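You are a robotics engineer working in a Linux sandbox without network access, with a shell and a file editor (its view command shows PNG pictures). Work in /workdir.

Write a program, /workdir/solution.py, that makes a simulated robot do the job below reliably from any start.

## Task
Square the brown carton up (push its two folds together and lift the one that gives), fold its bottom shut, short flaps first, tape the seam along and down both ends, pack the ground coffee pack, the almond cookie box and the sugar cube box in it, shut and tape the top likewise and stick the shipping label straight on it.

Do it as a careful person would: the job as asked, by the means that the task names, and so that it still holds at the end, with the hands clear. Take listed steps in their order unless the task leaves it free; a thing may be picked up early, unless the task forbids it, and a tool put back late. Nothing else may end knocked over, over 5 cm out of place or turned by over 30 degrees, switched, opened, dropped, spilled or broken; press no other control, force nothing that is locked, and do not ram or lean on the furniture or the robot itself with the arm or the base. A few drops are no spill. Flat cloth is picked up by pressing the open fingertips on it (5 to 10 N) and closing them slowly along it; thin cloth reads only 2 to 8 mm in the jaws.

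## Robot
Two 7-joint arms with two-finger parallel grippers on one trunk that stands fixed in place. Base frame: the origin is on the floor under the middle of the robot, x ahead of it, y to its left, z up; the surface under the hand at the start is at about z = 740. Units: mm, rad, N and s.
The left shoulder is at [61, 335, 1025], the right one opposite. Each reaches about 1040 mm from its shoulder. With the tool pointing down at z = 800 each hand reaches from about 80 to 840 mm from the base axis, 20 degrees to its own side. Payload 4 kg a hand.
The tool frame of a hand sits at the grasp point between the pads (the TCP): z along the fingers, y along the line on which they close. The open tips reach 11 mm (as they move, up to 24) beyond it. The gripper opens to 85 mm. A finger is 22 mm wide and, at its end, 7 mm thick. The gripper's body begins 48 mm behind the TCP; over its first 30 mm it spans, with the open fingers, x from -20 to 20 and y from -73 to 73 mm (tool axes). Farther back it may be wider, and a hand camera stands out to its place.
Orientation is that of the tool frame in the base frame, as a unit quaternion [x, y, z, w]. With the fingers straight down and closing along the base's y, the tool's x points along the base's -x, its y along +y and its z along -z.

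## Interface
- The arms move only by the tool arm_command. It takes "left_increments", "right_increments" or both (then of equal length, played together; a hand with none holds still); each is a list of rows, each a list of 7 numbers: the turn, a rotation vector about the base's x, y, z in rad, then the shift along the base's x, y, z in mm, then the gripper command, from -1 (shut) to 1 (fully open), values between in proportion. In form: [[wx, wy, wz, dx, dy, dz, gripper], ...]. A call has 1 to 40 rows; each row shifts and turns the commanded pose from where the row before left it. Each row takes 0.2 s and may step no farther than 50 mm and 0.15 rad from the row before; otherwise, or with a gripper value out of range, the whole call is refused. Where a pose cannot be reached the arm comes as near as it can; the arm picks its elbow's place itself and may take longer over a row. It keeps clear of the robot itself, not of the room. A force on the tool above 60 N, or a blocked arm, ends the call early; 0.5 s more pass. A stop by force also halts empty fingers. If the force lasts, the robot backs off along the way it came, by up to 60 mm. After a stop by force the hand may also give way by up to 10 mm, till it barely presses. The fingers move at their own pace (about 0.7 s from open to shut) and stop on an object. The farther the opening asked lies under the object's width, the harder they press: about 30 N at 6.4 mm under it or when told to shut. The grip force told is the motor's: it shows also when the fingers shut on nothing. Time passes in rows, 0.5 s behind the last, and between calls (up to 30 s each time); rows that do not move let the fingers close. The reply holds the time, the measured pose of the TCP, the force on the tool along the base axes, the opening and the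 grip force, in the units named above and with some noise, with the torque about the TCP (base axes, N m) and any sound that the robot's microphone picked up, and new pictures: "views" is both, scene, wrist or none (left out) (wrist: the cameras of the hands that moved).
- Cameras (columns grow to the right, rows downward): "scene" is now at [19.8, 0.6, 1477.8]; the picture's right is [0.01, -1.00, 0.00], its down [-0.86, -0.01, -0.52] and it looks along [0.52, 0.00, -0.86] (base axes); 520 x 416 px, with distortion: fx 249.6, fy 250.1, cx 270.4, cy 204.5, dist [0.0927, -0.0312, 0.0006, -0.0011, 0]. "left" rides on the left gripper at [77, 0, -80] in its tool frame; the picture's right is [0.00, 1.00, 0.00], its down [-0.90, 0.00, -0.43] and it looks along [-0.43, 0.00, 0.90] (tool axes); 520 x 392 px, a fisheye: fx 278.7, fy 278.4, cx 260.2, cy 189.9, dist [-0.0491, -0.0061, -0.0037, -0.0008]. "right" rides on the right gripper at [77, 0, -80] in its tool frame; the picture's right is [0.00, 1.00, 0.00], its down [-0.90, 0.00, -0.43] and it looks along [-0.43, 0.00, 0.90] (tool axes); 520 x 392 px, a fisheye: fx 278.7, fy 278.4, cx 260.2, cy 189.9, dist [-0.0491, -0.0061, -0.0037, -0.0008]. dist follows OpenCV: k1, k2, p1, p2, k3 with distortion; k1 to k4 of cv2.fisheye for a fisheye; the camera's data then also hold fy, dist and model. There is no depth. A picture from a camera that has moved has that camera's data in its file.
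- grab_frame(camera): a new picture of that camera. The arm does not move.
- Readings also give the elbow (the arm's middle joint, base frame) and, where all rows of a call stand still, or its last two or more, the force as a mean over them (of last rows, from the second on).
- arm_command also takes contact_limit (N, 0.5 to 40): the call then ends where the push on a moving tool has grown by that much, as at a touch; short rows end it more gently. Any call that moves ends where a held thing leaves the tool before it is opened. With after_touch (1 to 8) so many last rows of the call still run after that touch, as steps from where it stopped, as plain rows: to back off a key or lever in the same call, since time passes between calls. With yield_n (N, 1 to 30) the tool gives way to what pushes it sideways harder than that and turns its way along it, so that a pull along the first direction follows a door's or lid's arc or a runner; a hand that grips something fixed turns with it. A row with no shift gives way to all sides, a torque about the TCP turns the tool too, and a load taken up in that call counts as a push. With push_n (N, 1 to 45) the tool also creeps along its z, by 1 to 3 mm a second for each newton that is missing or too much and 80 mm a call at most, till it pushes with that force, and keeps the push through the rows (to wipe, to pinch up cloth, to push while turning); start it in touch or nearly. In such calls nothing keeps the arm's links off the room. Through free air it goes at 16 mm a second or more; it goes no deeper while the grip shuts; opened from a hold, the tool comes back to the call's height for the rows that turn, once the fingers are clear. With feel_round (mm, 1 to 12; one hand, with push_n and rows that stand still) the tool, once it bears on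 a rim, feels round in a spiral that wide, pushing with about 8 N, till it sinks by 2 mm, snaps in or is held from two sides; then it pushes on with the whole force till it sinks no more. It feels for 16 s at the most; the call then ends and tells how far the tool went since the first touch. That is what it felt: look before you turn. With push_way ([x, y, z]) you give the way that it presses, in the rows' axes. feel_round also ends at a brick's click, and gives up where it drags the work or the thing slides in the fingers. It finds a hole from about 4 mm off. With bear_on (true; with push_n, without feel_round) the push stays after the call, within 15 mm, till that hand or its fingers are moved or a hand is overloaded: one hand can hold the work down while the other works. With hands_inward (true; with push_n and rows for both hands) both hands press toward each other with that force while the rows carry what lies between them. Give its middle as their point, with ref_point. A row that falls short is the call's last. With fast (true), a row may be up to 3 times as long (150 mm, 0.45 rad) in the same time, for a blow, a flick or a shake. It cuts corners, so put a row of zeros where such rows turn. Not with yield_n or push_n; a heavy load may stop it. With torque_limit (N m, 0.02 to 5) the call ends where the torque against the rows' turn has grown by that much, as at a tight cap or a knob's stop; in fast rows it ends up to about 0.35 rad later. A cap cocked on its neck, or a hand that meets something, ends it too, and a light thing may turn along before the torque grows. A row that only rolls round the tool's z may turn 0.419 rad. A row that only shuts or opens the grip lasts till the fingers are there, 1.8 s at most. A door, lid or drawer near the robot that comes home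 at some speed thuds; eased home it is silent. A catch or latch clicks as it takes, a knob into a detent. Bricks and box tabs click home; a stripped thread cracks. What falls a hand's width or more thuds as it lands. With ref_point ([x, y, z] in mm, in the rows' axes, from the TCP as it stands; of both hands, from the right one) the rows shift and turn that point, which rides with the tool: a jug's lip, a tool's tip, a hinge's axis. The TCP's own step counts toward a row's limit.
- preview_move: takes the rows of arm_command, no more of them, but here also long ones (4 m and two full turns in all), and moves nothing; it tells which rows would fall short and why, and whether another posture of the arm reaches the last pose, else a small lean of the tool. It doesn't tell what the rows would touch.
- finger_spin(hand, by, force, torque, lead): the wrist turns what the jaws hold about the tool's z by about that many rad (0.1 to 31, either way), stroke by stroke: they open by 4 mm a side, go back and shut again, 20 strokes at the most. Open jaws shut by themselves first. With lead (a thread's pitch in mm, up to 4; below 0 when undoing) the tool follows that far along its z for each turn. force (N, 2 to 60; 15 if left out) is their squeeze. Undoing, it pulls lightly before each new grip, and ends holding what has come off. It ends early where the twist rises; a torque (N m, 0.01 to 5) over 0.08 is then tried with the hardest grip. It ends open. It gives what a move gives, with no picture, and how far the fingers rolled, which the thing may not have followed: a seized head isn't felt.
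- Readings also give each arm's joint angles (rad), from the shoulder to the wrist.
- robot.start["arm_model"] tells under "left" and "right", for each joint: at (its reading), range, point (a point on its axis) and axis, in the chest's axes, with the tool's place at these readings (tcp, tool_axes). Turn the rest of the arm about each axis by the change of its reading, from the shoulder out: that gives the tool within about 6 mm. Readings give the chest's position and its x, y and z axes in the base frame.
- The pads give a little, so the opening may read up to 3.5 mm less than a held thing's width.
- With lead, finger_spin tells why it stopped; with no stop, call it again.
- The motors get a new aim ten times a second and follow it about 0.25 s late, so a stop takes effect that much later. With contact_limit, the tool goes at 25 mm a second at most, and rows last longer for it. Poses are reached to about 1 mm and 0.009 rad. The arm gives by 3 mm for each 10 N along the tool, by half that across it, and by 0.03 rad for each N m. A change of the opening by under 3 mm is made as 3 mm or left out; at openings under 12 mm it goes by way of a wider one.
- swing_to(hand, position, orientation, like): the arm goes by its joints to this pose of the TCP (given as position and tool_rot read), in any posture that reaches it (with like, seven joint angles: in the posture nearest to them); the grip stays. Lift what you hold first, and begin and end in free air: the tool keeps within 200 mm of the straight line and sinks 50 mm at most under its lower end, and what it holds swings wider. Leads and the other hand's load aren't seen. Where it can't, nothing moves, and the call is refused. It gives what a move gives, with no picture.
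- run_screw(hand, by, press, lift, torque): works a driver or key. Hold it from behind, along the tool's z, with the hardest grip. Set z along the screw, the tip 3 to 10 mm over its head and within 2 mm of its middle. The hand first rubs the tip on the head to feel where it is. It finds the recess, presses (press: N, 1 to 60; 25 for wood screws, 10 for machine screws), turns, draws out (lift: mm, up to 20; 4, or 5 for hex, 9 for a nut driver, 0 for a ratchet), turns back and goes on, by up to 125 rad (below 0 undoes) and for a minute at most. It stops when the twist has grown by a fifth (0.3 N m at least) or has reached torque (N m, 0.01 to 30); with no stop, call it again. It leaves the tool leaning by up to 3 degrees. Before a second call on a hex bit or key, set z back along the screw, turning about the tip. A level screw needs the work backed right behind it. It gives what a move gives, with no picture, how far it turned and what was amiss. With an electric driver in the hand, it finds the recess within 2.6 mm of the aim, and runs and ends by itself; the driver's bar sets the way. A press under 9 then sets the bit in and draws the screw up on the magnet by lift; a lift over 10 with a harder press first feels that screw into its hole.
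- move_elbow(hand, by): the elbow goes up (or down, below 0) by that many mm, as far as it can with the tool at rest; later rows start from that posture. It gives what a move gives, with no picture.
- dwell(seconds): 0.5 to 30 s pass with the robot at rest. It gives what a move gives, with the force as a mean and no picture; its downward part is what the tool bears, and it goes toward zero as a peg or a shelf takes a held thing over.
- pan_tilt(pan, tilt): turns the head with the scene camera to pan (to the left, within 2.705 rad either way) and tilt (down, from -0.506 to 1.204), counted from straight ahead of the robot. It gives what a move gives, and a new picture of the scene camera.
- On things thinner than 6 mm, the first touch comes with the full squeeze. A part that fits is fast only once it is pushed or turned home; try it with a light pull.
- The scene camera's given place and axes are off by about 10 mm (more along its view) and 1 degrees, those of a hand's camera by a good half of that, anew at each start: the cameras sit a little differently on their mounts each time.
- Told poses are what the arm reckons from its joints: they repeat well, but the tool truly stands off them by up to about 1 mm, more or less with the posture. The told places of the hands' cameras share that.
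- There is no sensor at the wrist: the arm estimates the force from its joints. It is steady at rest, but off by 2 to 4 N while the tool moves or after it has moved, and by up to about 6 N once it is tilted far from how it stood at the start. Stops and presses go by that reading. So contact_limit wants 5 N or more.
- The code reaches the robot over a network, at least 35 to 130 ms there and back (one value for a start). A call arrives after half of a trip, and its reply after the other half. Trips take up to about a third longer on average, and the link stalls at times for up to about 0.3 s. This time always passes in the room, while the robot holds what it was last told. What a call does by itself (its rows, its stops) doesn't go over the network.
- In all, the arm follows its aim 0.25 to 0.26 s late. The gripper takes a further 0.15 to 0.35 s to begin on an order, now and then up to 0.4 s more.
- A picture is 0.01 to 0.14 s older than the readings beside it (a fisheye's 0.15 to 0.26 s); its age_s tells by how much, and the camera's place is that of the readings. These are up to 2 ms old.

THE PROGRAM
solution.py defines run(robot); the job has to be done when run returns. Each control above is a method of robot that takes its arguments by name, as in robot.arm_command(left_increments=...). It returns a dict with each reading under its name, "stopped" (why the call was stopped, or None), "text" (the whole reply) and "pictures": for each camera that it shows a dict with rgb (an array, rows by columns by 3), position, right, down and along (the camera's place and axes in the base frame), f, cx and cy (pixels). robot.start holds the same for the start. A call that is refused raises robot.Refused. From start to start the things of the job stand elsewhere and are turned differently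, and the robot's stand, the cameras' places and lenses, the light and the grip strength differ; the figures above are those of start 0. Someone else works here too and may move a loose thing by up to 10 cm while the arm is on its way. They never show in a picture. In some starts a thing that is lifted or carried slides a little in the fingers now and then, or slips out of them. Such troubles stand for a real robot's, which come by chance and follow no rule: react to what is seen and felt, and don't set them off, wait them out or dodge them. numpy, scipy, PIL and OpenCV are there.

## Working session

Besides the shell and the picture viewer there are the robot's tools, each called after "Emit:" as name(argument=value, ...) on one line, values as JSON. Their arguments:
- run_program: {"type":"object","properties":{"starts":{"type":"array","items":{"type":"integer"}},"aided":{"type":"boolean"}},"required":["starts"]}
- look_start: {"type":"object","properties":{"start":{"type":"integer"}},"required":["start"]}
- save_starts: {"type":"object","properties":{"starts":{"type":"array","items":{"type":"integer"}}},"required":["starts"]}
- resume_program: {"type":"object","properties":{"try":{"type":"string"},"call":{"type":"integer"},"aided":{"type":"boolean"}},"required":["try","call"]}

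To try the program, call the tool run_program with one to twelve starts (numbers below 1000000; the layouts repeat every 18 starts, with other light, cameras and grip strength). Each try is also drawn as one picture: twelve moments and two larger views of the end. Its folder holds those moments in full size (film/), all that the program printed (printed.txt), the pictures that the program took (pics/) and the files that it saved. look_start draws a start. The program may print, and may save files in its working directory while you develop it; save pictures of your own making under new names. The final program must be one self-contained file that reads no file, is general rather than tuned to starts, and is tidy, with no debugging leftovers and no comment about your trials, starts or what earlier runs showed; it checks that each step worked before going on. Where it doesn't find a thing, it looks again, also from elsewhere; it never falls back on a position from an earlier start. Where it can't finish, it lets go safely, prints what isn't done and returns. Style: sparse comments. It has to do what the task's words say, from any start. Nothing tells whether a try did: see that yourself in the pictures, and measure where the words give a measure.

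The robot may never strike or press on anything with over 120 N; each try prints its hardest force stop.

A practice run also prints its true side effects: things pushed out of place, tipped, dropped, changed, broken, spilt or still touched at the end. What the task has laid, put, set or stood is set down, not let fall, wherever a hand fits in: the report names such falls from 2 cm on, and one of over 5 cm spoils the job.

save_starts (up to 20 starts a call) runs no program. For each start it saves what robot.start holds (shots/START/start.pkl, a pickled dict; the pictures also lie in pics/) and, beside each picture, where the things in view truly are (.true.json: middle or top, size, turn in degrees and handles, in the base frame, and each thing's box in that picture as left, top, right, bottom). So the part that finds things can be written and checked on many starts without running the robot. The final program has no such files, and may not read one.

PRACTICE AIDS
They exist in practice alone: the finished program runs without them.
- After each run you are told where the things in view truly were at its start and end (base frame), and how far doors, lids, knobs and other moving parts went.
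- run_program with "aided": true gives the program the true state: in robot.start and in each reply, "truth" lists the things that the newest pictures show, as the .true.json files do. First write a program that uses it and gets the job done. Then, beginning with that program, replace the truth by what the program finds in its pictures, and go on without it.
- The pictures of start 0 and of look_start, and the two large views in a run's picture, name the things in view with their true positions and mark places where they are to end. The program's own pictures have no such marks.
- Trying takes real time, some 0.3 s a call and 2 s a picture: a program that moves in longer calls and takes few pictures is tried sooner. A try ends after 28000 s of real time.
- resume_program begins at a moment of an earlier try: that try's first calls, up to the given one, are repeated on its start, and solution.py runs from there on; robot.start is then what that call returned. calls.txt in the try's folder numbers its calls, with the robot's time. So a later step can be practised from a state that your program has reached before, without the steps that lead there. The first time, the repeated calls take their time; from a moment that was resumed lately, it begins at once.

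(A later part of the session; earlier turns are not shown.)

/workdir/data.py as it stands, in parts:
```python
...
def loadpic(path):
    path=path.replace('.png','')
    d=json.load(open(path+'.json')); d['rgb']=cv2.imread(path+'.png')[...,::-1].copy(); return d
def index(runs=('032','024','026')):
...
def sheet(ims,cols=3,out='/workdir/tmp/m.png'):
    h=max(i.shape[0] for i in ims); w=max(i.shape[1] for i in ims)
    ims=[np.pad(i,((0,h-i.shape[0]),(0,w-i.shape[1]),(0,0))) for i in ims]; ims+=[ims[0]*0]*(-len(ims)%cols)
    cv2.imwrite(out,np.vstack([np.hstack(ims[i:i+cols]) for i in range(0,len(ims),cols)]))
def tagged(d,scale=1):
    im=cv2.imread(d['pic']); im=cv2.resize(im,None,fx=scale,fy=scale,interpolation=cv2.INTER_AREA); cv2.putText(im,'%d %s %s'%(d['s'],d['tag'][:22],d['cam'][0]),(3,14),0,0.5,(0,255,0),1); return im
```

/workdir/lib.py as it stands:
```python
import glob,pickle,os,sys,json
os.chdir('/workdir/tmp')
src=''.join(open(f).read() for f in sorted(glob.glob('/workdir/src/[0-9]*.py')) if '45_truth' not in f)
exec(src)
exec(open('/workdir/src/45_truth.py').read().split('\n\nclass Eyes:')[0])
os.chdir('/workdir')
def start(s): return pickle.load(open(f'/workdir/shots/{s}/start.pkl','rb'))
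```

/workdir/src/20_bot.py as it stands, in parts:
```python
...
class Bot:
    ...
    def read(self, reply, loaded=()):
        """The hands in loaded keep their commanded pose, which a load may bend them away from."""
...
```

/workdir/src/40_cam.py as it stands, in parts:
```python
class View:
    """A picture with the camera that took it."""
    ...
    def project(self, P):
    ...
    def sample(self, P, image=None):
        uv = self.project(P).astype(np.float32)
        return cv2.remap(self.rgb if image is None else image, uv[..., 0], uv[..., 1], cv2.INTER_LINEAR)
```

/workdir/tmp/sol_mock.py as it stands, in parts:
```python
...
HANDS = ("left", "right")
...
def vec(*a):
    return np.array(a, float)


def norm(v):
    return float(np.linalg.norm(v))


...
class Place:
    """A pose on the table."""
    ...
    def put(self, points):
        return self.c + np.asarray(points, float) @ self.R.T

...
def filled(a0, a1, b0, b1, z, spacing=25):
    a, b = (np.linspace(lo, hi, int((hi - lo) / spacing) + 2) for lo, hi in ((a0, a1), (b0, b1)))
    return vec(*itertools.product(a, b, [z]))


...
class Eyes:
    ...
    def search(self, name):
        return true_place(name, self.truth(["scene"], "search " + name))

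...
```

Emit:
run_program(starts=[0,1,4,7,13,16], aided=true)

```text
start 0: the program ran to its end; ended at 61 s after 33 calls; force stops 0; side effects: none; picture: runs/033_start0/film.png
truly, at the start (base frame, mm): brown carton middle [360.0, -152.0, 742.0], turned -106.0 degrees; ground coffee pack middle [356.0, 32.0, 760.0], turned 5.0 degrees; brown carton inside top [317.0, -140.0, 813.0], turned -106.0 degrees; almond cookie box middle [275.0, 252.0, 759.0], turned -153.0 degrees; sugar cube box middle [463.0, 172.0, 755.0], turned 114.0 degrees; shipping label middle [531.0, 30.0, 815.0], turned -93.0 degrees; brown carton front top flap middle [442.0, -177.0, 742.0], turned to 0.0 degrees (shut 90.0, open 0.0); brown carton left top flap middle [447.0, -147.0, 748.0], turned to 0.0 degrees (shut 90.0, open 0.0); brown carton back top flap middle [403.0, -311.0, 751.0], turned to 0.0 degrees (shut 90.0, open 0.0); carton leaflet middle [785.0, -183.0, 873.0], turned -91.0 degrees; red tape gun middle [456.0, -470.0, 769.0], turned 5.0 degrees; brown carton left wall middle [368.0, -124.0, 748.0], turned to 2.0 degrees (shut 90.0, open 0.0); brown carton back wall middle [320.0, -287.0, 751.0], turned to 178.0 degrees (shut 90.0, open 0.0); label feeder middle [561.0, 29.0, 777.0], turned -93.0 degrees; brown carton left bottom flap middle [289.0, -100.0, 748.0], turned to 0.0 degrees (shut 90.0, open 0.0); brown carton front bottom flap middle [277.0, -128.0, 742.0], turned to 0.0 degrees (shut 90.0, open 0.0)
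truly, at the end (base frame, mm): brown carton middle [360.0, -152.0, 742.0], turned -106.0 degrees; ground coffee pack middle [356.0, 32.0, 760.0], turned 5.0 degrees; brown carton inside top [317.0, -140.0, 813.0], turned -106.0 degrees; almond cookie box middle [275.0, 252.0, 759.0], turned -153.0 degrees; sugar cube box middle [463.0, 172.0, 755.0], turned 114.0 degrees; shipping label middle [531.0, 30.0, 815.0], turned -93.0 degrees; red tape gun middle [456.0, -470.0, 769.0], turned 5.0 degrees; red napkin middle [553.0, 371.0, 748.0], its own corners [[522.0, 498.0, 741.0], [591.0, 316.0, 754.0], [569.0, 418.0, 755.0], [680.0, 365.0, 749.0]], 36% lying open; brown carton back top flap middle [403.0, -311.0, 751.0], turned to 0.0 degrees (shut 90.0, open 0.0); brown carton back wall middle [320.0, -287.0, 751.0], turned to 178.0 degrees (shut 90.0, open 0.0); brown carton back bottom flap middle [237.0, -262.0, 751.0], turned to 0.0 degrees (shut 90.0, open 0.0)
truly, parts that move: brown carton front top flap turns from 90 (shut) to 0 (open) degrees: 0 at the start, 0 to 0 on the way, 0 at the end; brown carton left top flap turns from 90 (shut) to 0 (open) degrees: 0 at the start, 0 to 0 on the way, 0 at the end; brown carton back top flap turns from 90 (shut) to 0 (open) degrees: 0 at the start, 0 to 0 on the way, 0 at the end; brown carton left wall turns from 90 (shut) to 0 (open) degrees: 2 at the start, 2 to 2 on the way, 2 at the end; brown carton back wall turns from 90 (shut) to 0 (open) degrees: 178 at the start, 178 to 178 on the way, 178 at the end; brown carton left bottom flap turns from 90 (shut) to 0 (open) degrees: 0 at the start, 0 to 0 on the way, 0 at the end; brown carton front bottom flap turns from 90 (shut) to 0 (open) degrees: 0 at the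 start, 0 to 0 on the way, 0 at the end; brown carton back bottom flap turns from 90 (shut) to 0 (open) degrees: 0 at the start, 0 to 0 on the way, 0 at the end

start 1: the program ran to its end; ended at 64 s after 32 calls; force stops 0; side effects: none; picture: runs/033_start1/film.png
truly, at the start (base frame, mm): brown carton middle [518.0, -214.0, 742.0], turned -31.0 degrees; ground coffee pack middle [307.0, -26.0, 760.0], turned -1.0 degrees; brown carton inside top [495.0, -252.0, 813.0], turned -31.0 degrees; almond cookie box middle [290.0, 109.0, 759.0], turned -11.0 degrees; sugar cube box middle [431.0, 22.0, 755.0], turned -124.0 degrees; shipping label middle [582.0, 26.0, 815.0], turned -85.0 degrees; red tape gun middle [425.0, -581.0, 769.0], turned 6.0 degrees; label feeder middle [612.0, 29.0, 777.0], turned -85.0 degrees; brown carton back bottom flap middle [593.0, -361.0, 751.0], turned to 0.0 degrees (shut 90.0, open 0.0); brown carton front bottom flap middle [473.0, -288.0, 742.0], turned to 0.0 degrees (shut 90.0, open 0.0); brown carton back wall middle [638.0, -287.0, 751.0], turned to 178.0 degrees (shut 90.0, open 0.0); brown carton left bottom flap middle [450.0, -269.0, 748.0], turned to 0.0 degrees (shut 90.0, open 0.0); brown carton left top flap middle [535.0, -128.0, 748.0], turned to 0.0 degrees (shut 90.0, open 0.0); red napkin middle [602.0, 271.0, 748.0], its own corners [[572.0, 398.0, 741.0], [641.0, 216.0, 754.0], [619.0, 318.0, 755.0], [730.0, 265.0, 749.0]], 36% lying open; brown carton front top flap middle [563.0, -141.0, 742.0], turned to 0.0 degrees (shut 90.0, open 0.0); brown carton left wall middle [492.0, -199.0, 748.0], turned to 2.0 degrees (shut 90.0, open 0.0)
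truly, at the end (base frame, mm): ground coffee pack middle [307.0, -26.0, 760.0], turned -1.0 degrees; brown carton inside top [495.0, -252.0, 813.0], turned -31.0 degrees; almond cookie box middle [290.0, 109.0, 759.0], turned -11.0 degrees; sugar cube box middle [431.0, 22.0, 755.0], turned -124.0 degrees; shipping label middle [582.0, 26.0, 815.0], turned -85.0 degrees; red tape gun middle [425.0, -581.0, 769.0], turned 6.0 degrees; red napkin middle [602.0, 271.0, 748.0], its own corners [[572.0, 398.0, 741.0], [641.0, 216.0, 754.0], [619.0, 318.0, 755.0], [730.0, 265.0, 749.0]], 36% lying open; brown carton back bottom flap middle [593.0, -361.0, 751.0], turned to 0.0 degrees (shut 90.0, open 0.0); brown carton front bottom flap middle [473.0, -288.0, 742.0], turned to 0.0 degrees (shut 90.0, open 0.0); brown carton left bottom flap middle [450.0, -269.0, 748.0], turned to 0.0 degrees (shut 90.0, open 0.0); brown carton back wall middle [638.0, -287.0, 751.0], turned to 178.0 degrees (shut 90.0, open 0.0); brown carton left wall middle [492.0, -199.0, 748.0], turned to 2.0 degrees (shut 90.0, open 0.0)
truly, parts that move: brown carton back bottom flap turns from 90 (shut) to 0 (open) degrees: 0 at the start, 0 to 0 on the way, 0 at the end; brown carton front bottom flap turns from 90 (shut) to 0 (open) degrees: 0 at the start, 0 to 0 on the way, 0 at the end; brown carton back wall turns from 90 (shut) to 0 (open) degrees: 178 at the start, 178 to 178 on the way, 178 at the end; brown carton left bottom flap turns from 90 (shut) to 0 (open) degrees: 0 at the start, 0 to 0 on the way, 0 at the end; brown carton left top flap turns from 90 (shut) to 0 (open) degrees: 0 at the start, 0 to 0 on the way, 0 at the end; brown carton front top flap turns from 90 (shut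) to 0 (open) degrees: 0 at the start, 0 to 0 on the way, 0 at the end; brown carton left wall turns from 90 (shut) to 0 (open) degrees: 2 at the start, 2 to 2 on the way, 2 at the end; brown carton back top flap turns from 90 (shut) to 0 (open) degrees: 0 at the start, 0 to 0 on the way, 0 at the end

start 4: the program ran to its end; ended at 61 s after 33 calls; force stops 0; side effects: none; picture: runs/033_start4/film.png
truly, at the start (base frame, mm): brown carton middle [401.0, -117.0, 742.0], turned -80.0 degrees; ground coffee pack middle [268.0, 71.0, 760.0], turned 168.0 degrees; brown carton inside top [357.0, -125.0, 813.0], turned -80.0 degrees; almond cookie box middle [273.0, 234.0, 759.0], turned 123.0 degrees; sugar cube box middle [446.0, 121.0, 755.0], turned -172.0 degrees; shipping label middle [545.0, 132.0, 815.0], turned -78.0 degrees; label feeder middle [575.0, 138.0, 777.0], turned -78.0 degrees; red napkin middle [553.0, 371.0, 748.0], its own corners [[522.0, 498.0, 741.0], [591.0, 316.0, 754.0], [569.0, 418.0, 755.0], [680.0, 365.0, 749.0]], 36% lying open; brown carton back wall middle [426.0, -255.0, 751.0], turned to 178.0 degrees (shut 90.0, open 0.0); brown carton left wall middle [396.0, -87.0, 748.0], turned to 2.0 degrees (shut 90.0, open 0.0); brown carton left top flap middle [477.0, -73.0, 748.0], turned to 0.0 degrees (shut 90.0, open 0.0); brown carton back top flap middle [511.0, -239.0, 751.0], turned to 0.0 degrees (shut 90.0, open 0.0); brown carton front top flap middle [486.0, -102.0, 742.0], turned to 0.0 degrees (shut 90.0, open 0.0); brown carton left bottom flap middle [315.0, -102.0, 748.0], turned to 0.0 degrees (shut 90.0, open 0.0); brown carton back bottom flap middle [341.0, -270.0, 751.0], turned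 to 0.0 degrees (shut 90.0, open 0.0); brown carton front bottom flap middle [316.0, -132.0, 742.0], turned to 0.0 degrees (shut 90.0, open 0.0)
truly, at the end (base frame, mm): brown carton middle [401.0, -117.0, 742.0], turned -80.0 degrees; ground coffee pack middle [268.0, 71.0, 760.0], turned 168.0 degrees; brown carton inside top [357.0, -125.0, 813.0], turned -80.0 degrees; almond cookie box middle [273.0, 234.0, 759.0], turned 123.0 degrees; sugar cube box middle [446.0, 121.0, 755.0], turned -172.0 degrees; shipping label middle [545.0, 132.0, 815.0], turned -78.0 degrees; red tape gun middle [461.0, -443.0, 769.0], turned 3.0 degrees; red napkin middle [553.0, 371.0, 748.0], its own corners [[522.0, 498.0, 741.0], [591.0, 316.0, 754.0], [569.0, 418.0, 755.0], [680.0, 365.0, 749.0]], 36% lying open; brown carton right wall middle [431.0, -284.0, 744.0], turned to 2.0 degrees (shut 90.0, open 0.0); brown carton back wall middle [426.0, -255.0, 751.0], turned to 178.0 degrees (shut 90.0, open 0.0); brown carton right top flap middle [513.0, -270.0, 744.0], turned to -0.0 degrees (shut 90.0, open 0.0); label feeder middle [575.0, 138.0, 777.0], turned -78.0 degrees; brown carton back bottom flap middle [341.0, -270.0, 751.0], turned to 0.0 degrees (shut 90.0, open 0.0); brown carton back top flap middle [511.0, -239.0, 751.0], turned to 0.0 degrees (shut 90.0, open 0.0)
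truly, parts that move: brown carton back wall turns from 90 (shut) to 0 (open) degrees: 178 at the start, 178 to 178 on the way, 178 at the end; brown carton left wall turns from 90 (shut) to 0 (open) degrees: 2 at the start, 2 to 2 on the way, 2 at the end; brown carton left top flap turns from 90 (shut) to 0 (open) degrees: 0 at the start, 0 to 0 on the way, 0 at the end; brown carton back top flap turns from 90 (shut) to 0 (open) degrees: 0 at the start, 0 to 0 on the way, 0 at the end; brown carton front top flap turns from 90 (shut) to 0 (open) degrees: 0 at the start, 0 to 0 on the way, 0 at the end; brown carton left bottom flap turns from 90 (shut) to 0 (open) degrees: 0 at the start, 0 to 0 on the way, 0 at the end; brown carton back bottom flap turns from 90 (shut) to 0 (open) degrees: 0 at the start, 0 to 0 on the way, 0 at the end; brown carton front bottom flap turns from 90 (shut) to 0 (open) degrees: 0 at the start, 0 to 0 on the way, 0 at the end

start 7: the program ran to its end; ended at 61 s after 32 calls; force stops 0; side effects: none; picture: runs/033_start7/film.png
truly, at the start (base frame, mm): brown carton middle [422.0, -202.0, 742.0], turned -95.0 degrees; ground coffee pack middle [390.0, 0.0, 760.0], turned 9.0 degrees; brown carton inside top [378.0, -198.0, 813.0], turned -95.0 degrees; almond cookie box middle [277.0, 95.0, 759.0], turned 94.0 degrees; sugar cube box middle [397.0, 121.0, 755.0], turned 80.0 degrees; shipping label middle [540.0, 38.0, 815.0], turned -120.0 degrees; label feeder middle [566.0, 23.0, 777.0], turned -120.0 degrees; brown carton back top flap middle [496.0, -349.0, 751.0], turned to 0.0 degrees (shut 90.0, open 0.0); brown carton back wall middle [410.0, -341.0, 751.0], turned to 178.0 degrees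 (shut 90.0, open 0.0); red napkin middle [602.0, 271.0, 748.0], its own corners [[572.0, 398.0, 741.0], [641.0, 216.0, 754.0], [619.0, 318.0, 755.0], [730.0, 265.0, 749.0]], 36% lying open; red tape gun middle [418.0, -548.0, 769.0], turned -6.0 degrees; brown carton front top flap middle [508.0, -209.0, 742.0], turned to 0.0 degrees (shut 90.0, open 0.0); brown carton back bottom flap middle [324.0, -334.0, 751.0], turned to 0.0 degrees (shut 90.0, open 0.0); brown carton left top flap middle [507.0, -179.0, 748.0], turned to 0.0 degrees (shut 90.0, open 0.0); carton leaflet middle [760.0, -239.0, 873.0], turned -89.0 degrees; brown carton left wall middle [425.0, -172.0, 748.0], turned to 2.0 degrees (shut 90.0, open 0.0)
truly, at the end (base frame, mm): brown carton middle [422.0, -202.0, 742.0], turned -95.0 degrees; ground coffee pack middle [390.0, 0.0, 760.0], turned 9.0 degrees; brown carton inside top [378.0, -198.0, 813.0], turned -95.0 degrees; almond cookie box middle [277.0, 95.0, 759.0], turned 94.0 degrees; sugar cube box middle [397.0, 121.0, 755.0], turned 80.0 degrees; shipping label middle [540.0, 38.0, 815.0], turned -120.0 degrees; red tape gun middle [418.0, -548.0, 769.0], turned -6.0 degrees; brown carton back top flap middle [496.0, -349.0, 751.0], turned to 0.0 degrees (shut 90.0, open 0.0); brown carton back wall middle [410.0, -341.0, 751.0], turned to 178.0 degrees (shut 90.0, open 0.0); red napkin middle [602.0, 271.0, 748.0], its own corners [[572.0, 398.0, 741.0], [641.0, 216.0, 754.0], [619.0, 318.0, 755.0], [730.0, 265.0, 749.0]], 36% lying open; brown carton back bottom flap middle [324.0, -334.0, 751.0], turned to 0.0 degrees (shut 90.0, open 0.0); brown carton front top flap middle [508.0, -209.0, 742.0], turned to 0.0 degrees (shut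 90.0, open 0.0)
truly, parts that move: brown carton back top flap turns from 90 (shut) to 0 (open) degrees: 0 at the start, 0 to 0 on the way, 0 at the end; brown carton back wall turns from 90 (shut) to 0 (open) degrees: 178 at the start, 178 to 178 on the way, 178 at the end; brown carton front top flap turns from 90 (shut) to 0 (open) degrees: 0 at the start, 0 to 0 on the way, 0 at the end; brown carton back bottom flap turns from 90 (shut) to 0 (open) degrees: 0 at the start, 0 to 0 on the way, 0 at the end; brown carton left top flap turns from 90 (shut) to 0 (open) degrees: 0 at the start, 0 to 0 on the way, 0 at the end; brown carton left wall turns from 90 (shut) to 0 (open) degrees: 2 at the start, 2 to 2 on the way, 2 at the end; brown carton front bottom flap turns from 90 (shut) to 0 (open) degrees: 0 at the start, 0 to 0 on the way, 0 at the end; brown carton left bottom flap turns from 90 (shut) to 0 (open) degrees: 0 at the start, 0 to 0 on the way, 0 at the end

start 13: the program ran to its end; ended at 50 s after 29 calls; force stops 0; side effects: none; picture: runs/033_start13/film.png
truly, at the start (base frame, mm): brown carton middle [560.0, -85.0, 742.0], turned -119.0 degrees; ground coffee pack middle [378.0, 87.0, 760.0], turned 165.0 degrees; brown carton inside top [521.0, -63.0, 813.0], turned -119.0 degrees; almond cookie box middle [497.0, 228.0, 759.0], turned -81.0 degrees; sugar cube box middle [352.0, 195.0, 755.0], turned 153.0 degrees; shipping label middle [628.0, 152.0, 815.0], turned -128.0 degrees; brown carton back wall middle [492.0, -207.0, 751.0], turned to 178.0 degrees (shut 90.0, open 0.0); brown carton left wall middle [575.0, -59.0, 748.0], turned to 2.0 degrees (shut 90.0, open 0.0); brown carton back bottom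 flap middle [417.0, -165.0, 751.0], turned to 0.0 degrees (shut 90.0, open 0.0); brown carton back top flap middle [567.0, -249.0, 751.0], turned to 0.0 degrees (shut 90.0, open 0.0); brown carton front bottom flap middle [485.0, -43.0, 742.0], turned to 0.0 degrees (shut 90.0, open 0.0); brown carton left bottom flap middle [503.0, -18.0, 748.0], turned to 0.0 degrees (shut 90.0, open 0.0); brown carton front top flap middle [635.0, -127.0, 742.0], turned to 0.0 degrees (shut 90.0, open 0.0); brown carton left top flap middle [647.0, -99.0, 748.0], turned to 0.0 degrees (shut 90.0, open 0.0); label feeder middle [652.0, 134.0, 777.0], turned -128.0 degrees; red napkin middle [652.0, 371.0, 748.0], its own corners [[622.0, 498.0, 741.0], [691.0, 316.0, 754.0], [669.0, 418.0, 755.0], [780.0, 365.0, 749.0]], 36% lying open
truly, at the end (base frame, mm): brown carton middle [560.0, -85.0, 742.0], turned -119.0 degrees; ground coffee pack middle [378.0, 87.0, 760.0], turned 165.0 degrees; brown carton inside top [521.0, -63.0, 813.0], turned -119.0 degrees; almond cookie box middle [497.0, 228.0, 759.0], turned -81.0 degrees; sugar cube box middle [352.0, 195.0, 755.0], turned 153.0 degrees; shipping label middle [628.0, 152.0, 815.0], turned -128.0 degrees; red tape gun middle [498.0, -451.0, 769.0], turned 13.0 degrees; red napkin middle [652.0, 371.0, 748.0], its own corners [[622.0, 498.0, 741.0], [691.0, 316.0, 754.0], [669.0, 418.0, 755.0], [780.0, 365.0, 749.0]], 36% lying open; brown carton right top flap middle [549.0, -273.0, 744.0], turned to -0.0 degrees (shut 90.0, open 0.0); brown carton right wall middle [477.0, -233.0, 744.0], turned to 2.0 degrees (shut 90.0, open 0.0); brown carton back top flap middle [567.0, -249.0, 751.0], turned to 0.0 degrees (shut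 90.0, open 0.0); label feeder middle [652.0, 134.0, 777.0], turned -128.0 degrees; brown carton back wall middle [492.0, -207.0, 751.0], turned to 178.0 degrees (shut 90.0, open 0.0)
truly, parts that move: brown carton back wall turns from 90 (shut) to 0 (open) degrees: 178 at the start, 178 to 178 on the way, 178 at the end; brown carton left wall turns from 90 (shut) to 0 (open) degrees: 2 at the start, 2 to 2 on the way, 2 at the end; brown carton back bottom flap turns from 90 (shut) to 0 (open) degrees: 0 at the start, 0 to 0 on the way, 0 at the end; brown carton back top flap turns from 90 (shut) to 0 (open) degrees: 0 at the start, 0 to 0 on the way, 0 at the end; brown carton front bottom flap turns from 90 (shut) to 0 (open) degrees: 0 at the start, 0 to 0 on the way, 0 at the end; brown carton left bottom flap turns from 90 (shut) to 0 (open) degrees: 0 at the start, 0 to 0 on the way, 0 at the end; brown carton front top flap turns from 90 (shut) to 0 (open) degrees: 0 at the start, 0 to 0 on the way, 0 at the end; brown carton left top flap turns from 90 (shut) to 0 (open) degrees: 0 at the start, 0 to 0 on the way, 0 at the end

start 16: the program ran to its end; ended at 61 s after 32 calls; force stops 0; side effects: none; picture: runs/033_start16/film.png
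truly, at the start (base frame, mm): brown carton middle [450.0, -195.0, 742.0], turned -90.0 degrees; ground coffee pack middle [385.0, -15.0, 760.0], turned 2.0 degrees; brown carton inside top [405.0, -195.0, 813.0], turned -90.0 degrees; almond cookie box middle [519.0, -40.0, 759.0], turned 159.0 degrees; sugar cube box middle [519.0, 96.0, 755.0], turned 44.0 degrees; shipping label middle [625.0, 25.0, 815.0], turned -90.0 degrees; label feeder middle [655.0, 25.0, 777.0], turned -90.0 degrees; brown carton back wall middle [450.0, -335.0, 751.0], turned to 178.0 degrees (shut 90.0, open 0.0); brown carton back top flap middle [536.0, -335.0, 751.0], turned to 0.0 degrees (shut 90.0, open 0.0); brown carton back bottom flap middle [364.0, -335.0, 751.0], turned to 0.0 degrees (shut 90.0, open 0.0); red tape gun middle [494.0, -568.0, 769.0], turned 5.0 degrees; red napkin middle [652.0, 271.0, 748.0], its own corners [[622.0, 398.0, 741.0], [691.0, 216.0, 754.0], [669.0, 318.0, 755.0], [780.0, 265.0, 749.0]], 36% lying open; brown carton left top flap middle [533.0, -165.0, 748.0], turned to 0.0 degrees (shut 90.0, open 0.0); brown carton front top flap middle [536.0, -195.0, 742.0], turned to 0.0 degrees (shut 90.0, open 0.0); brown carton left wall middle [450.0, -165.0, 748.0], turned to 2.0 degrees (shut 90.0, open 0.0); brown carton front bottom flap middle [364.0, -195.0, 742.0], turned to 0.0 degrees (shut 90.0, open 0.0)
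truly, at the end (base frame, mm): brown carton middle [450.0, -195.0, 742.0], turned -90.0 degrees; ground coffee pack middle [385.0, -15.0, 760.0], turned 2.0 degrees; brown carton inside top [405.0, -195.0, 813.0], turned -90.0 degrees; almond cookie box middle [519.0, -40.0, 759.0], turned 159.0 degrees; sugar cube box middle [519.0, 96.0, 755.0], turned 44.0 degrees; shipping label middle [625.0, 25.0, 815.0], turned -90.0 degrees; red tape gun middle [494.0, -568.0, 769.0], turned 5.0 degrees; brown carton back wall middle [450.0, -335.0, 751.0], turned to 178.0 degrees (shut 90.0, open 0.0); brown carton back top flap middle [536.0, -335.0, 751.0], turned to 0.0 degrees (shut 90.0, open 0.0); brown carton back bottom flap middle [364.0, -335.0, 751.0], turned to 0.0 degrees (shut 90.0, open 0.0); red napkin middle [652.0, 271.0, 748.0], its own corners [[622.0, 398.0, 741.0], [691.0, 216.0, 754.0], [669.0, 318.0, 755.0], [780.0, 265.0, 749.0]], 36% lying open
truly, parts that move: brown carton back wall turns from 90 (shut) to 0 (open) degrees: 178 at the start, 178 to 178 on the way, 178 at the end; brown carton back top flap turns from 90 (shut) to 0 (open) degrees: 0 at the start, 0 to 0 on the way, 0 at the end; brown carton back bottom flap turns from 90 (shut) to 0 (open) degrees: 0 at the start, 0 to 0 on the way, 0 at the end; brown carton left top flap turns from 90 (shut) to 0 (open) degrees: 0 at the start, 0 to 0 on the way, 0 at the end; brown carton front top flap turns from 90 (shut) to 0 (open) degrees: 0 at the start, 0 to 0 on the way, 0 at the end; brown carton left wall turns from 90 (shut) to 0 (open) degrees: 2 at the start, 2 to 2 on the way, 2 at the end; brown carton front bottom flap turns from 90 (shut) to 0 (open) degrees: 0 at the start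, 0 to 0 on the way, 0 at the end; brown carton left bottom flap turns from 90 (shut) to 0 (open) degrees: 0 at the start, 0 to 0 on the way, 0 at the end
```

```bash
cd /workdir; cat > tmp/cal2.py <<'E'
exec(open('/workdir/data.py').read())
from scipy.optimize import least_squares
import time
def mount_error(views,spot,mode='sift'):
    plan = spot + np.dstack([*np.mgrid[230:-230:-1, 260:-260:-1], np.zeros((460, 520))])
    sift, marks = cv2.SIFT_create(contrastThreshold=0.012), []
    for v in views:
        uv = v.project(plan)
        seen = (uv[..., 1] > 8) & (uv[..., 1] < 245) & (np.linalg.norm(uv - v.c, axis=-1) < 250)
        keys, words = sift.detectAndCompute(cv2.cvtColor(v.sample(plan), cv2.COLOR_RGB2GRAY), seen.astype(np.uint8))
        points = plan[0, 0] - np.array([(k.pt[1], k.pt[0], 0) for k in keys])
        marks.append((v, points, words))
    pairs=[]
    for (a, pa, wa), (b, pb, wb) in itertools.combinations(marks, 2):
        near = (np.linalg.norm(pa[:, None] - pb, axis=-1) < 60).astype(np.uint8)
        i, j = np.array([(m[0].queryIdx, m[0].trainIdx) for m in cv2.BFMatcher().knnMatch(wa, wb, 2, near) if len(m)==2 and m[0].distance < min(0.65 * m[1].distance, 230)], int).reshape(-1, 2).T
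        pairs.append((a, (pa[i] - a.eye) @ a.axes, b, (pb[j] - b.eye) @ b.axes))
    def gaps(x):
        turn, out = Rot.from_rotvec(x[3:]/100).as_matrix(), []
        for a, ra, b, rb in pairs:
            across = np.cross(ra @ (a.axes @ turn).T, rb @ (b.axes @ turn).T)
            out.append(across @ (b.eye + b.axes @ x[:3] - a.eye - a.axes @ x[:3]) / np.linalg.norm(across, axis=1))
        return np.concatenate([*out, x * [0.1, 0.1, 0.1, 0.5, 0.5, 0.5]])
    x = np.zeros(6)
    for scale in (5, 2, 0.7):
        r = least_squares(gaps, x, loss="cauchy", f_scale=scale); x=r.x
    g=gaps(x)[:-6]; n=(np.abs(g)<1).sum(); cov=np.linalg.inv(r.jac.T@r.jac)*0.25
    return x,n,len(g),np.median(np.abs(g[np.abs(g)<2])),np.sqrt(np.diag(cov))
if __name__=='__main__':
  D=index(('033',)); out={}; ims=[]
  for run in sorted(set(d['run'] for d in D)):
    for cam in HANDS:
        L=[d for d in D if d['run']==run and d['cam']==cam]
        V=[View(loadpic(d['pic'])) for d in L]
        t=time.time(); x,n,m,e,sd=mount_error(V,vec(480,30,762))
        print(run,cam[0],len(L),x,n,m,'%.2f'%e,sd,'%.1fs'%(time.time()-t)); out[run,cam]=x
        jk=np.array([mount_error(V[:k]+V[k+1:],vec(480,30,762))[0] for k in range(5)]); print('      jack',np.abs(jk-x).max(0))
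        if run in('033_start13',): ims+=[tagged(d,0.6) for d in L]
  pickle.dump(out,open('tmp/mounts.pkl','wb')); sheet(ims,5)
E
python3 tmp/cal2.py
```

```text
033_start0 l 5 [ 2.61 -4.12 15.91  0.34  0.02 -0.07] 201 327 0.33 [0.3  0.3  1.52 0.1  0.1  0.25] 0.8s
      jack [ 0.62  1.15 10.64  0.33  0.21  0.52]
033_start0 r 5 [-3.09  3.52 -0.71 -0.24  0.18 -0.02] 158 282 0.39 [0.28 0.34 1.67 0.1  0.09 0.17] 0.6s
      jack [  5.31   7.03 349.05   0.5   15.15  14.62]
033_start1 l 5 [-2.27  2.66 -6.95 -1.49 -0.59 -0.16] 192 308 0.31 [0.32 0.34 1.34 0.1  0.1  0.21] 0.5s
      jack [0.9  0.8  9.1  0.27 0.22 0.72]
033_start1 r 5 [ 1.47  1.59 -0.11 -1.41  0.7   0.45] 222 380 0.39 [0.23 0.29 1.22 0.09 0.06 0.15] 0.6s
      jack [ 1.2   1.16 10.46  0.31  0.23  0.33]
033_start13 l 5 [-6.63 -0.8   7.09  0.58 -0.08  0.09] 177 246 0.42 [0.42 0.36 1.37 0.12 0.13 0.27] 0.6s
      jack [1.12 1.29 4.85 0.23 0.4  0.89]
033_start13 r 5 [-4.11 -2.59 -3.56 -0.51  0.24  0.74] 231 382 0.46 [0.2  0.28 1.26 0.08 0.04 0.2 ] 0.5s
      jack [3.12 1.38 4.01 0.26 0.85 1.21]
033_start16 l 5 [ 4.91 -8.32  0.39 -0.91 -0.32 -1.01] 213 381 0.34 [0.24 0.16 1.66 0.05 0.07 0.15] 0.7s
      jack [ 10.32   8.21 261.02   2.79  18.06  83.16]
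033_start16 r 5 [ -2.44   3.63 -18.07  -0.76  -0.42  -0.04] 251 379 0.43 [0.28 0.34 1.47 0.1  0.08 0.2 ] 0.5s
      jack [ 1.33  6.42 29.23  2.03  0.43  2.69]
033_start4 l 5 [ 2.72  3.64  0.42 -0.23 -1.23 -1.16] 132 229 0.36 [0.5  0.39 1.79 0.12 0.16 0.25] 0.5s
      jack [  5.05   3.26 292.13   4.8   14.8   86.16]
033_start4 r 5 [ 2.29 -5.25  1.66  0.55 -0.55  0.33] 140 299 0.45 [0.37 0.37 1.37 0.1  0.1  0.21] 0.6s
      jack [  3.06   4.65 314.55   9.47  18.68  85.8 ]
033_start7 l 5 [ 4.02 -2.85 -3.29 -0.12  1.24  0.52] 214 394 0.44 [0.26 0.31 1.21 0.1  0.08 0.15] 0.6s
      jack [  3.52   2.54 329.75   8.06  35.14 160.79]
033_start7 r 5 [-3.27 -4.22 11.55 -0.6   0.07  0.82] 204 442 0.54 [0.2  0.3  1.6  0.09 0.06 0.18] 0.7s
      jack [  4.57   1.74 130.76   0.66   1.59  10.21]
```

View /workdir/tmp/m.png

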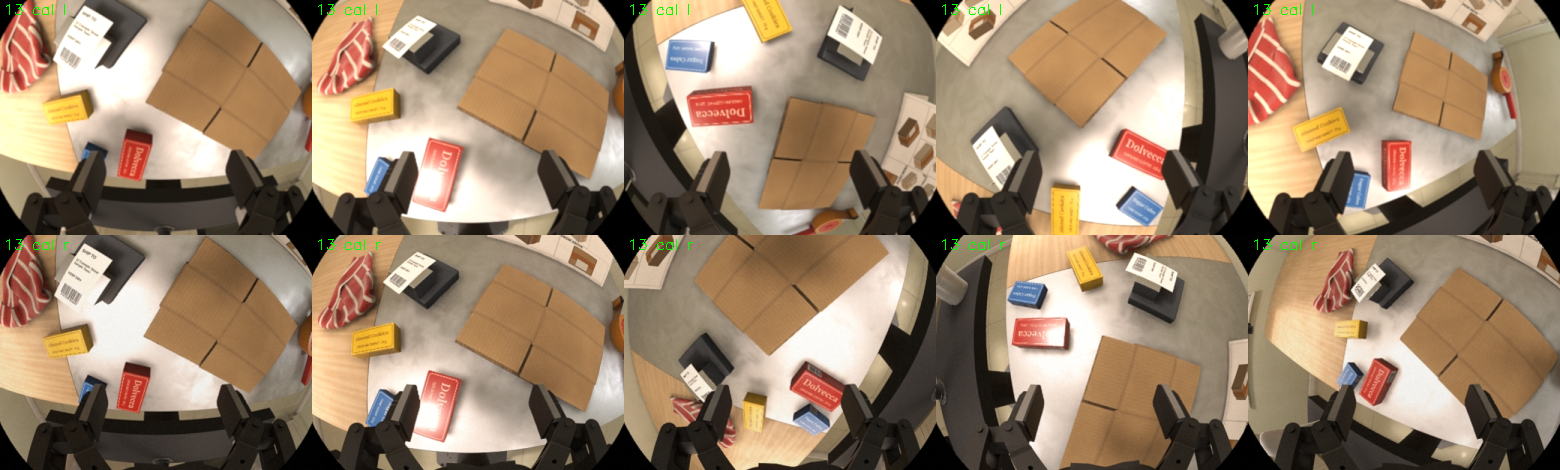

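```bash
cd /workdir; cat > tmp/f1.py <<'E'
exec(open('/workdir/data.py').read())
D=index(('033',)); ims=[]
for run in ('033_start0','033_start16','033_start13'):
    L=[d for d in D if d['run']==run and d['cam']=='left']
    mx=np.max([cv2.imread(d['pic']) for d in L],0).max(2); md=np.median([cv2.imread(d['pic']) for d in L],0).astype(np.uint8)
    for im in (cv2.imread(L[1]['pic']),cv2.cvtColor(mx,cv2.COLOR_GRAY2BGR)):
        im=(255*(im/255.)**0.7).astype(np.uint8)
        ims.append(cv2.resize(np.hstack([im[222:330,100:200],im[222:330,325:425]]),None,fx=4,fy=4,interpolation=cv2.INTER_CUBIC))
sheet(ims,2)
E
python3 tmp/f1.py
```

```text
(no output)
```

View /workdir/tmp/m.png

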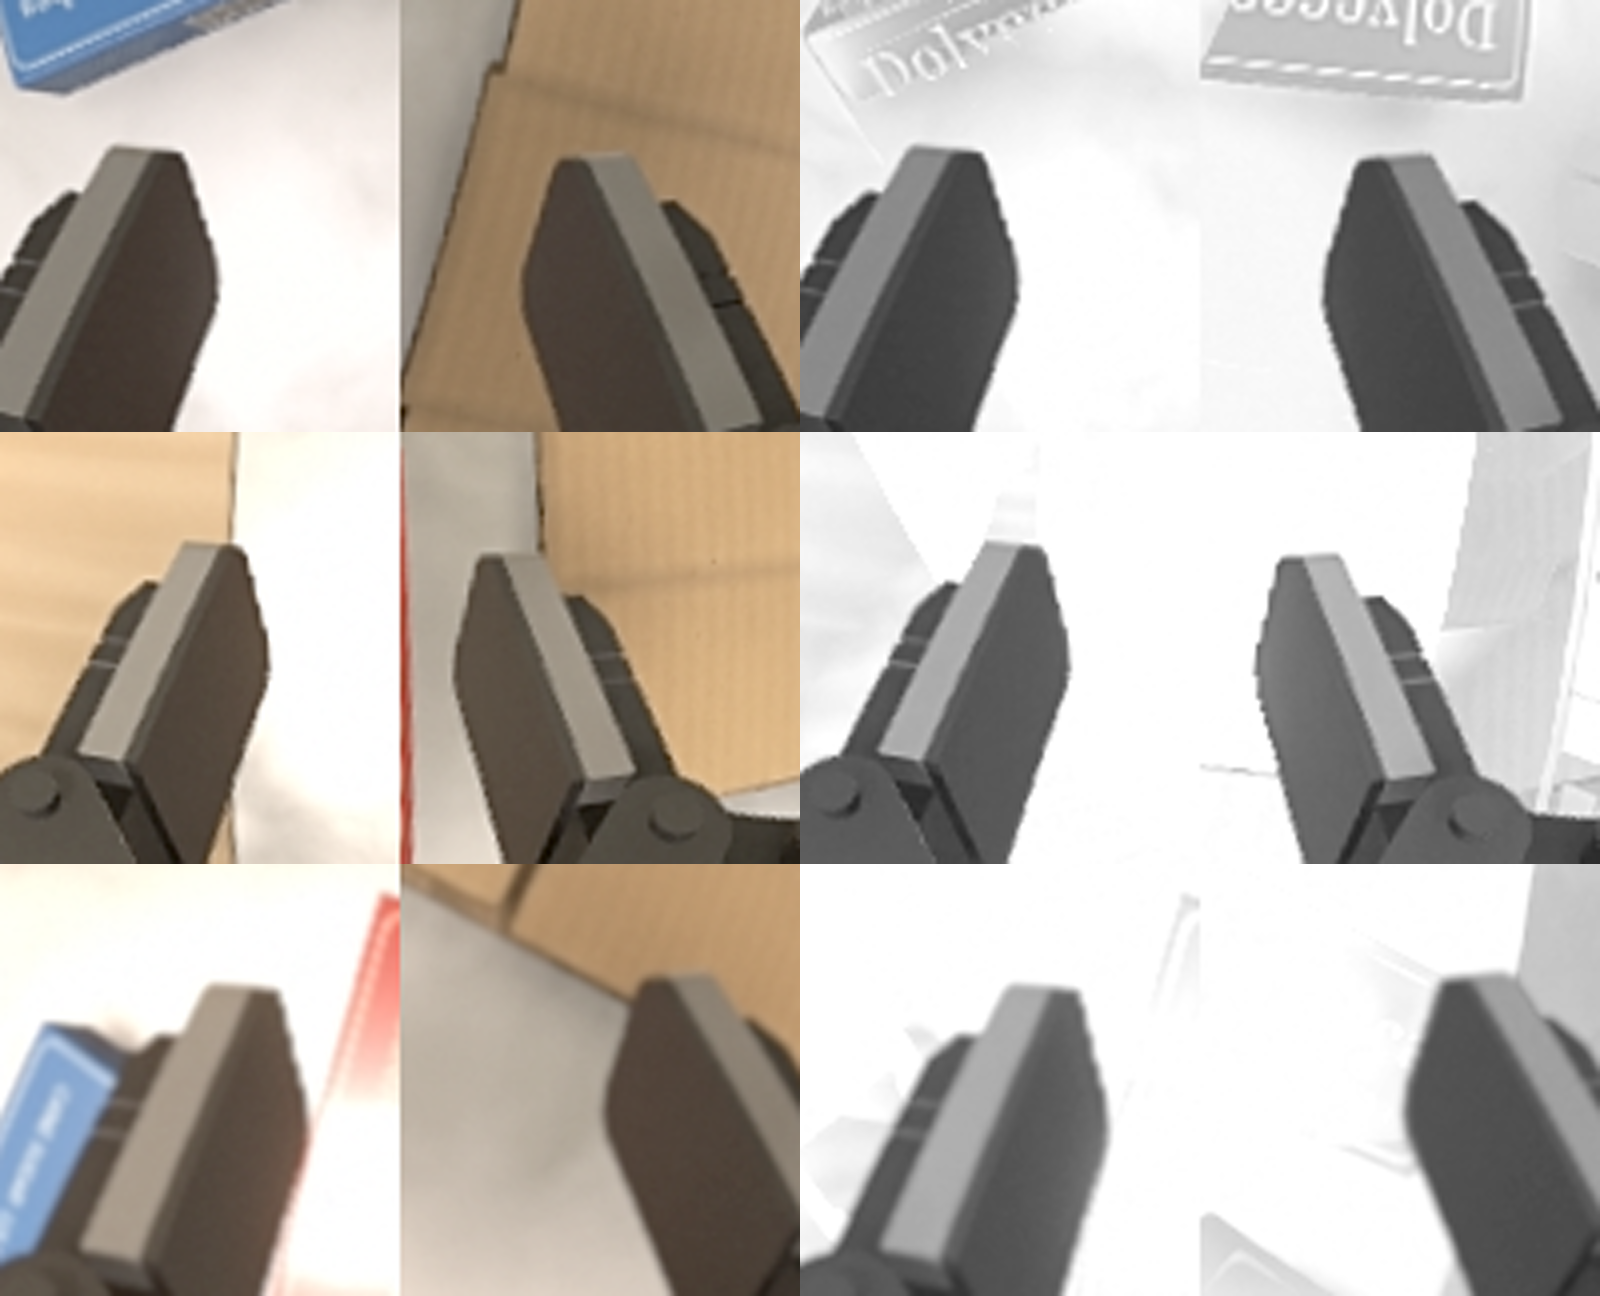

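```bash
cd /workdir; cat > tmp/cl1.py <<'E'
exec(open('/workdir/data.py').read())
def hues(rgb,cast=(0,0)):
    r,g,b=np.log(cv2.GaussianBlur(rgb.astype(np.float32),(0,0),0.7)+6).transpose(2,0,1)
    return r-g-cast[0],g-b-cast[1],np.maximum(np.maximum(r,g),b)
def cast_of(v):
    u,w,l=(v.sample(Place(0,0,0).put(filled(380,850,-450,100,0,6))[None],m)[0] for m in hues(v.rgb))
    ok=(np.abs(u-0.05)<0.11)&(np.abs(w-0.07)<0.13)&(l>4.6)&(l<5.48)
    return np.median(u[ok]),np.median(w[ok])
def classes(rgb,cast):
    u,w,l=hues(rgb,cast)
    m={'red':(u-1.2*np.abs(w)-0.14)/0.1,'yellow':(w-2*np.abs(u)-0.2)/0.1,'blue':(-u-w-0.22)/0.12,
       'orange':np.minimum((u+w-0.72)/0.1,np.minimum(w-0.7*u,3.5*u-w)/0.08),
       'brown':np.minimum(np.minimum((u-0.1)/0.04,(w-0.12)/0.06),np.minimum(w-0.6*u,2.6*u-w)/0.05),
       'black':np.minimum((4.5-l)/0.25,(0.25-np.hypot(u,w))/0.1),
       'white':np.minimum((l-5.1)/0.15,(0.14-np.hypot(u,w))/0.06)}
    return {k:np.clip(x,-1,1) for k,x in m.items()}
COL={'white':(255,255,255),'black':(0,0,0),'brown':(40,90,140),'red':(0,0,255),'yellow':(0,255,255),'blue':(255,0,0),'orange':(0,150,255)}
def false(rgb,cast):
    out=np.full(rgb.shape,(120,150,120),np.float32)
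    for k,m in ((k,classes(rgb,cast)[k]) for k in COL):
        a=((m+1)/2)[...,None]; out=out*(1-a)+a*np.array(COL[k])
    return out.astype(np.uint8)
if __name__=='__main__':
    D=index(); ims=[]
    import random; random.seed(int(sys.argv[1]))
    for tag in sys.argv[2:]:
        L=[d for d in D if re.search(tag,d['tag']+' '+d['cam']) and d['run'].startswith('032')]
        for d in random.sample(L,2):
            c=[e for e in D if e['run']==d['run'] and e['cam']==d['cam'] and e['tag'] in('closer','survey')][0]
            cast=cast_of(View(loadpic(c['pic'])))
            ims+=[tagged(d,0.6),cv2.resize(false(loadpic(d['pic'])['rgb'],cast),None,fx=0.6,fy=0.6,interpolation=cv2.INTER_AREA)]
    sheet(ims,4)
E
python3 tmp/cl1.py 1 '^survey' '^closer' '^carton open, bottom up right' '^carton shut.* (left|right)' '^gun right' '^carton open (left|right)'
```

```text
(no output)
```

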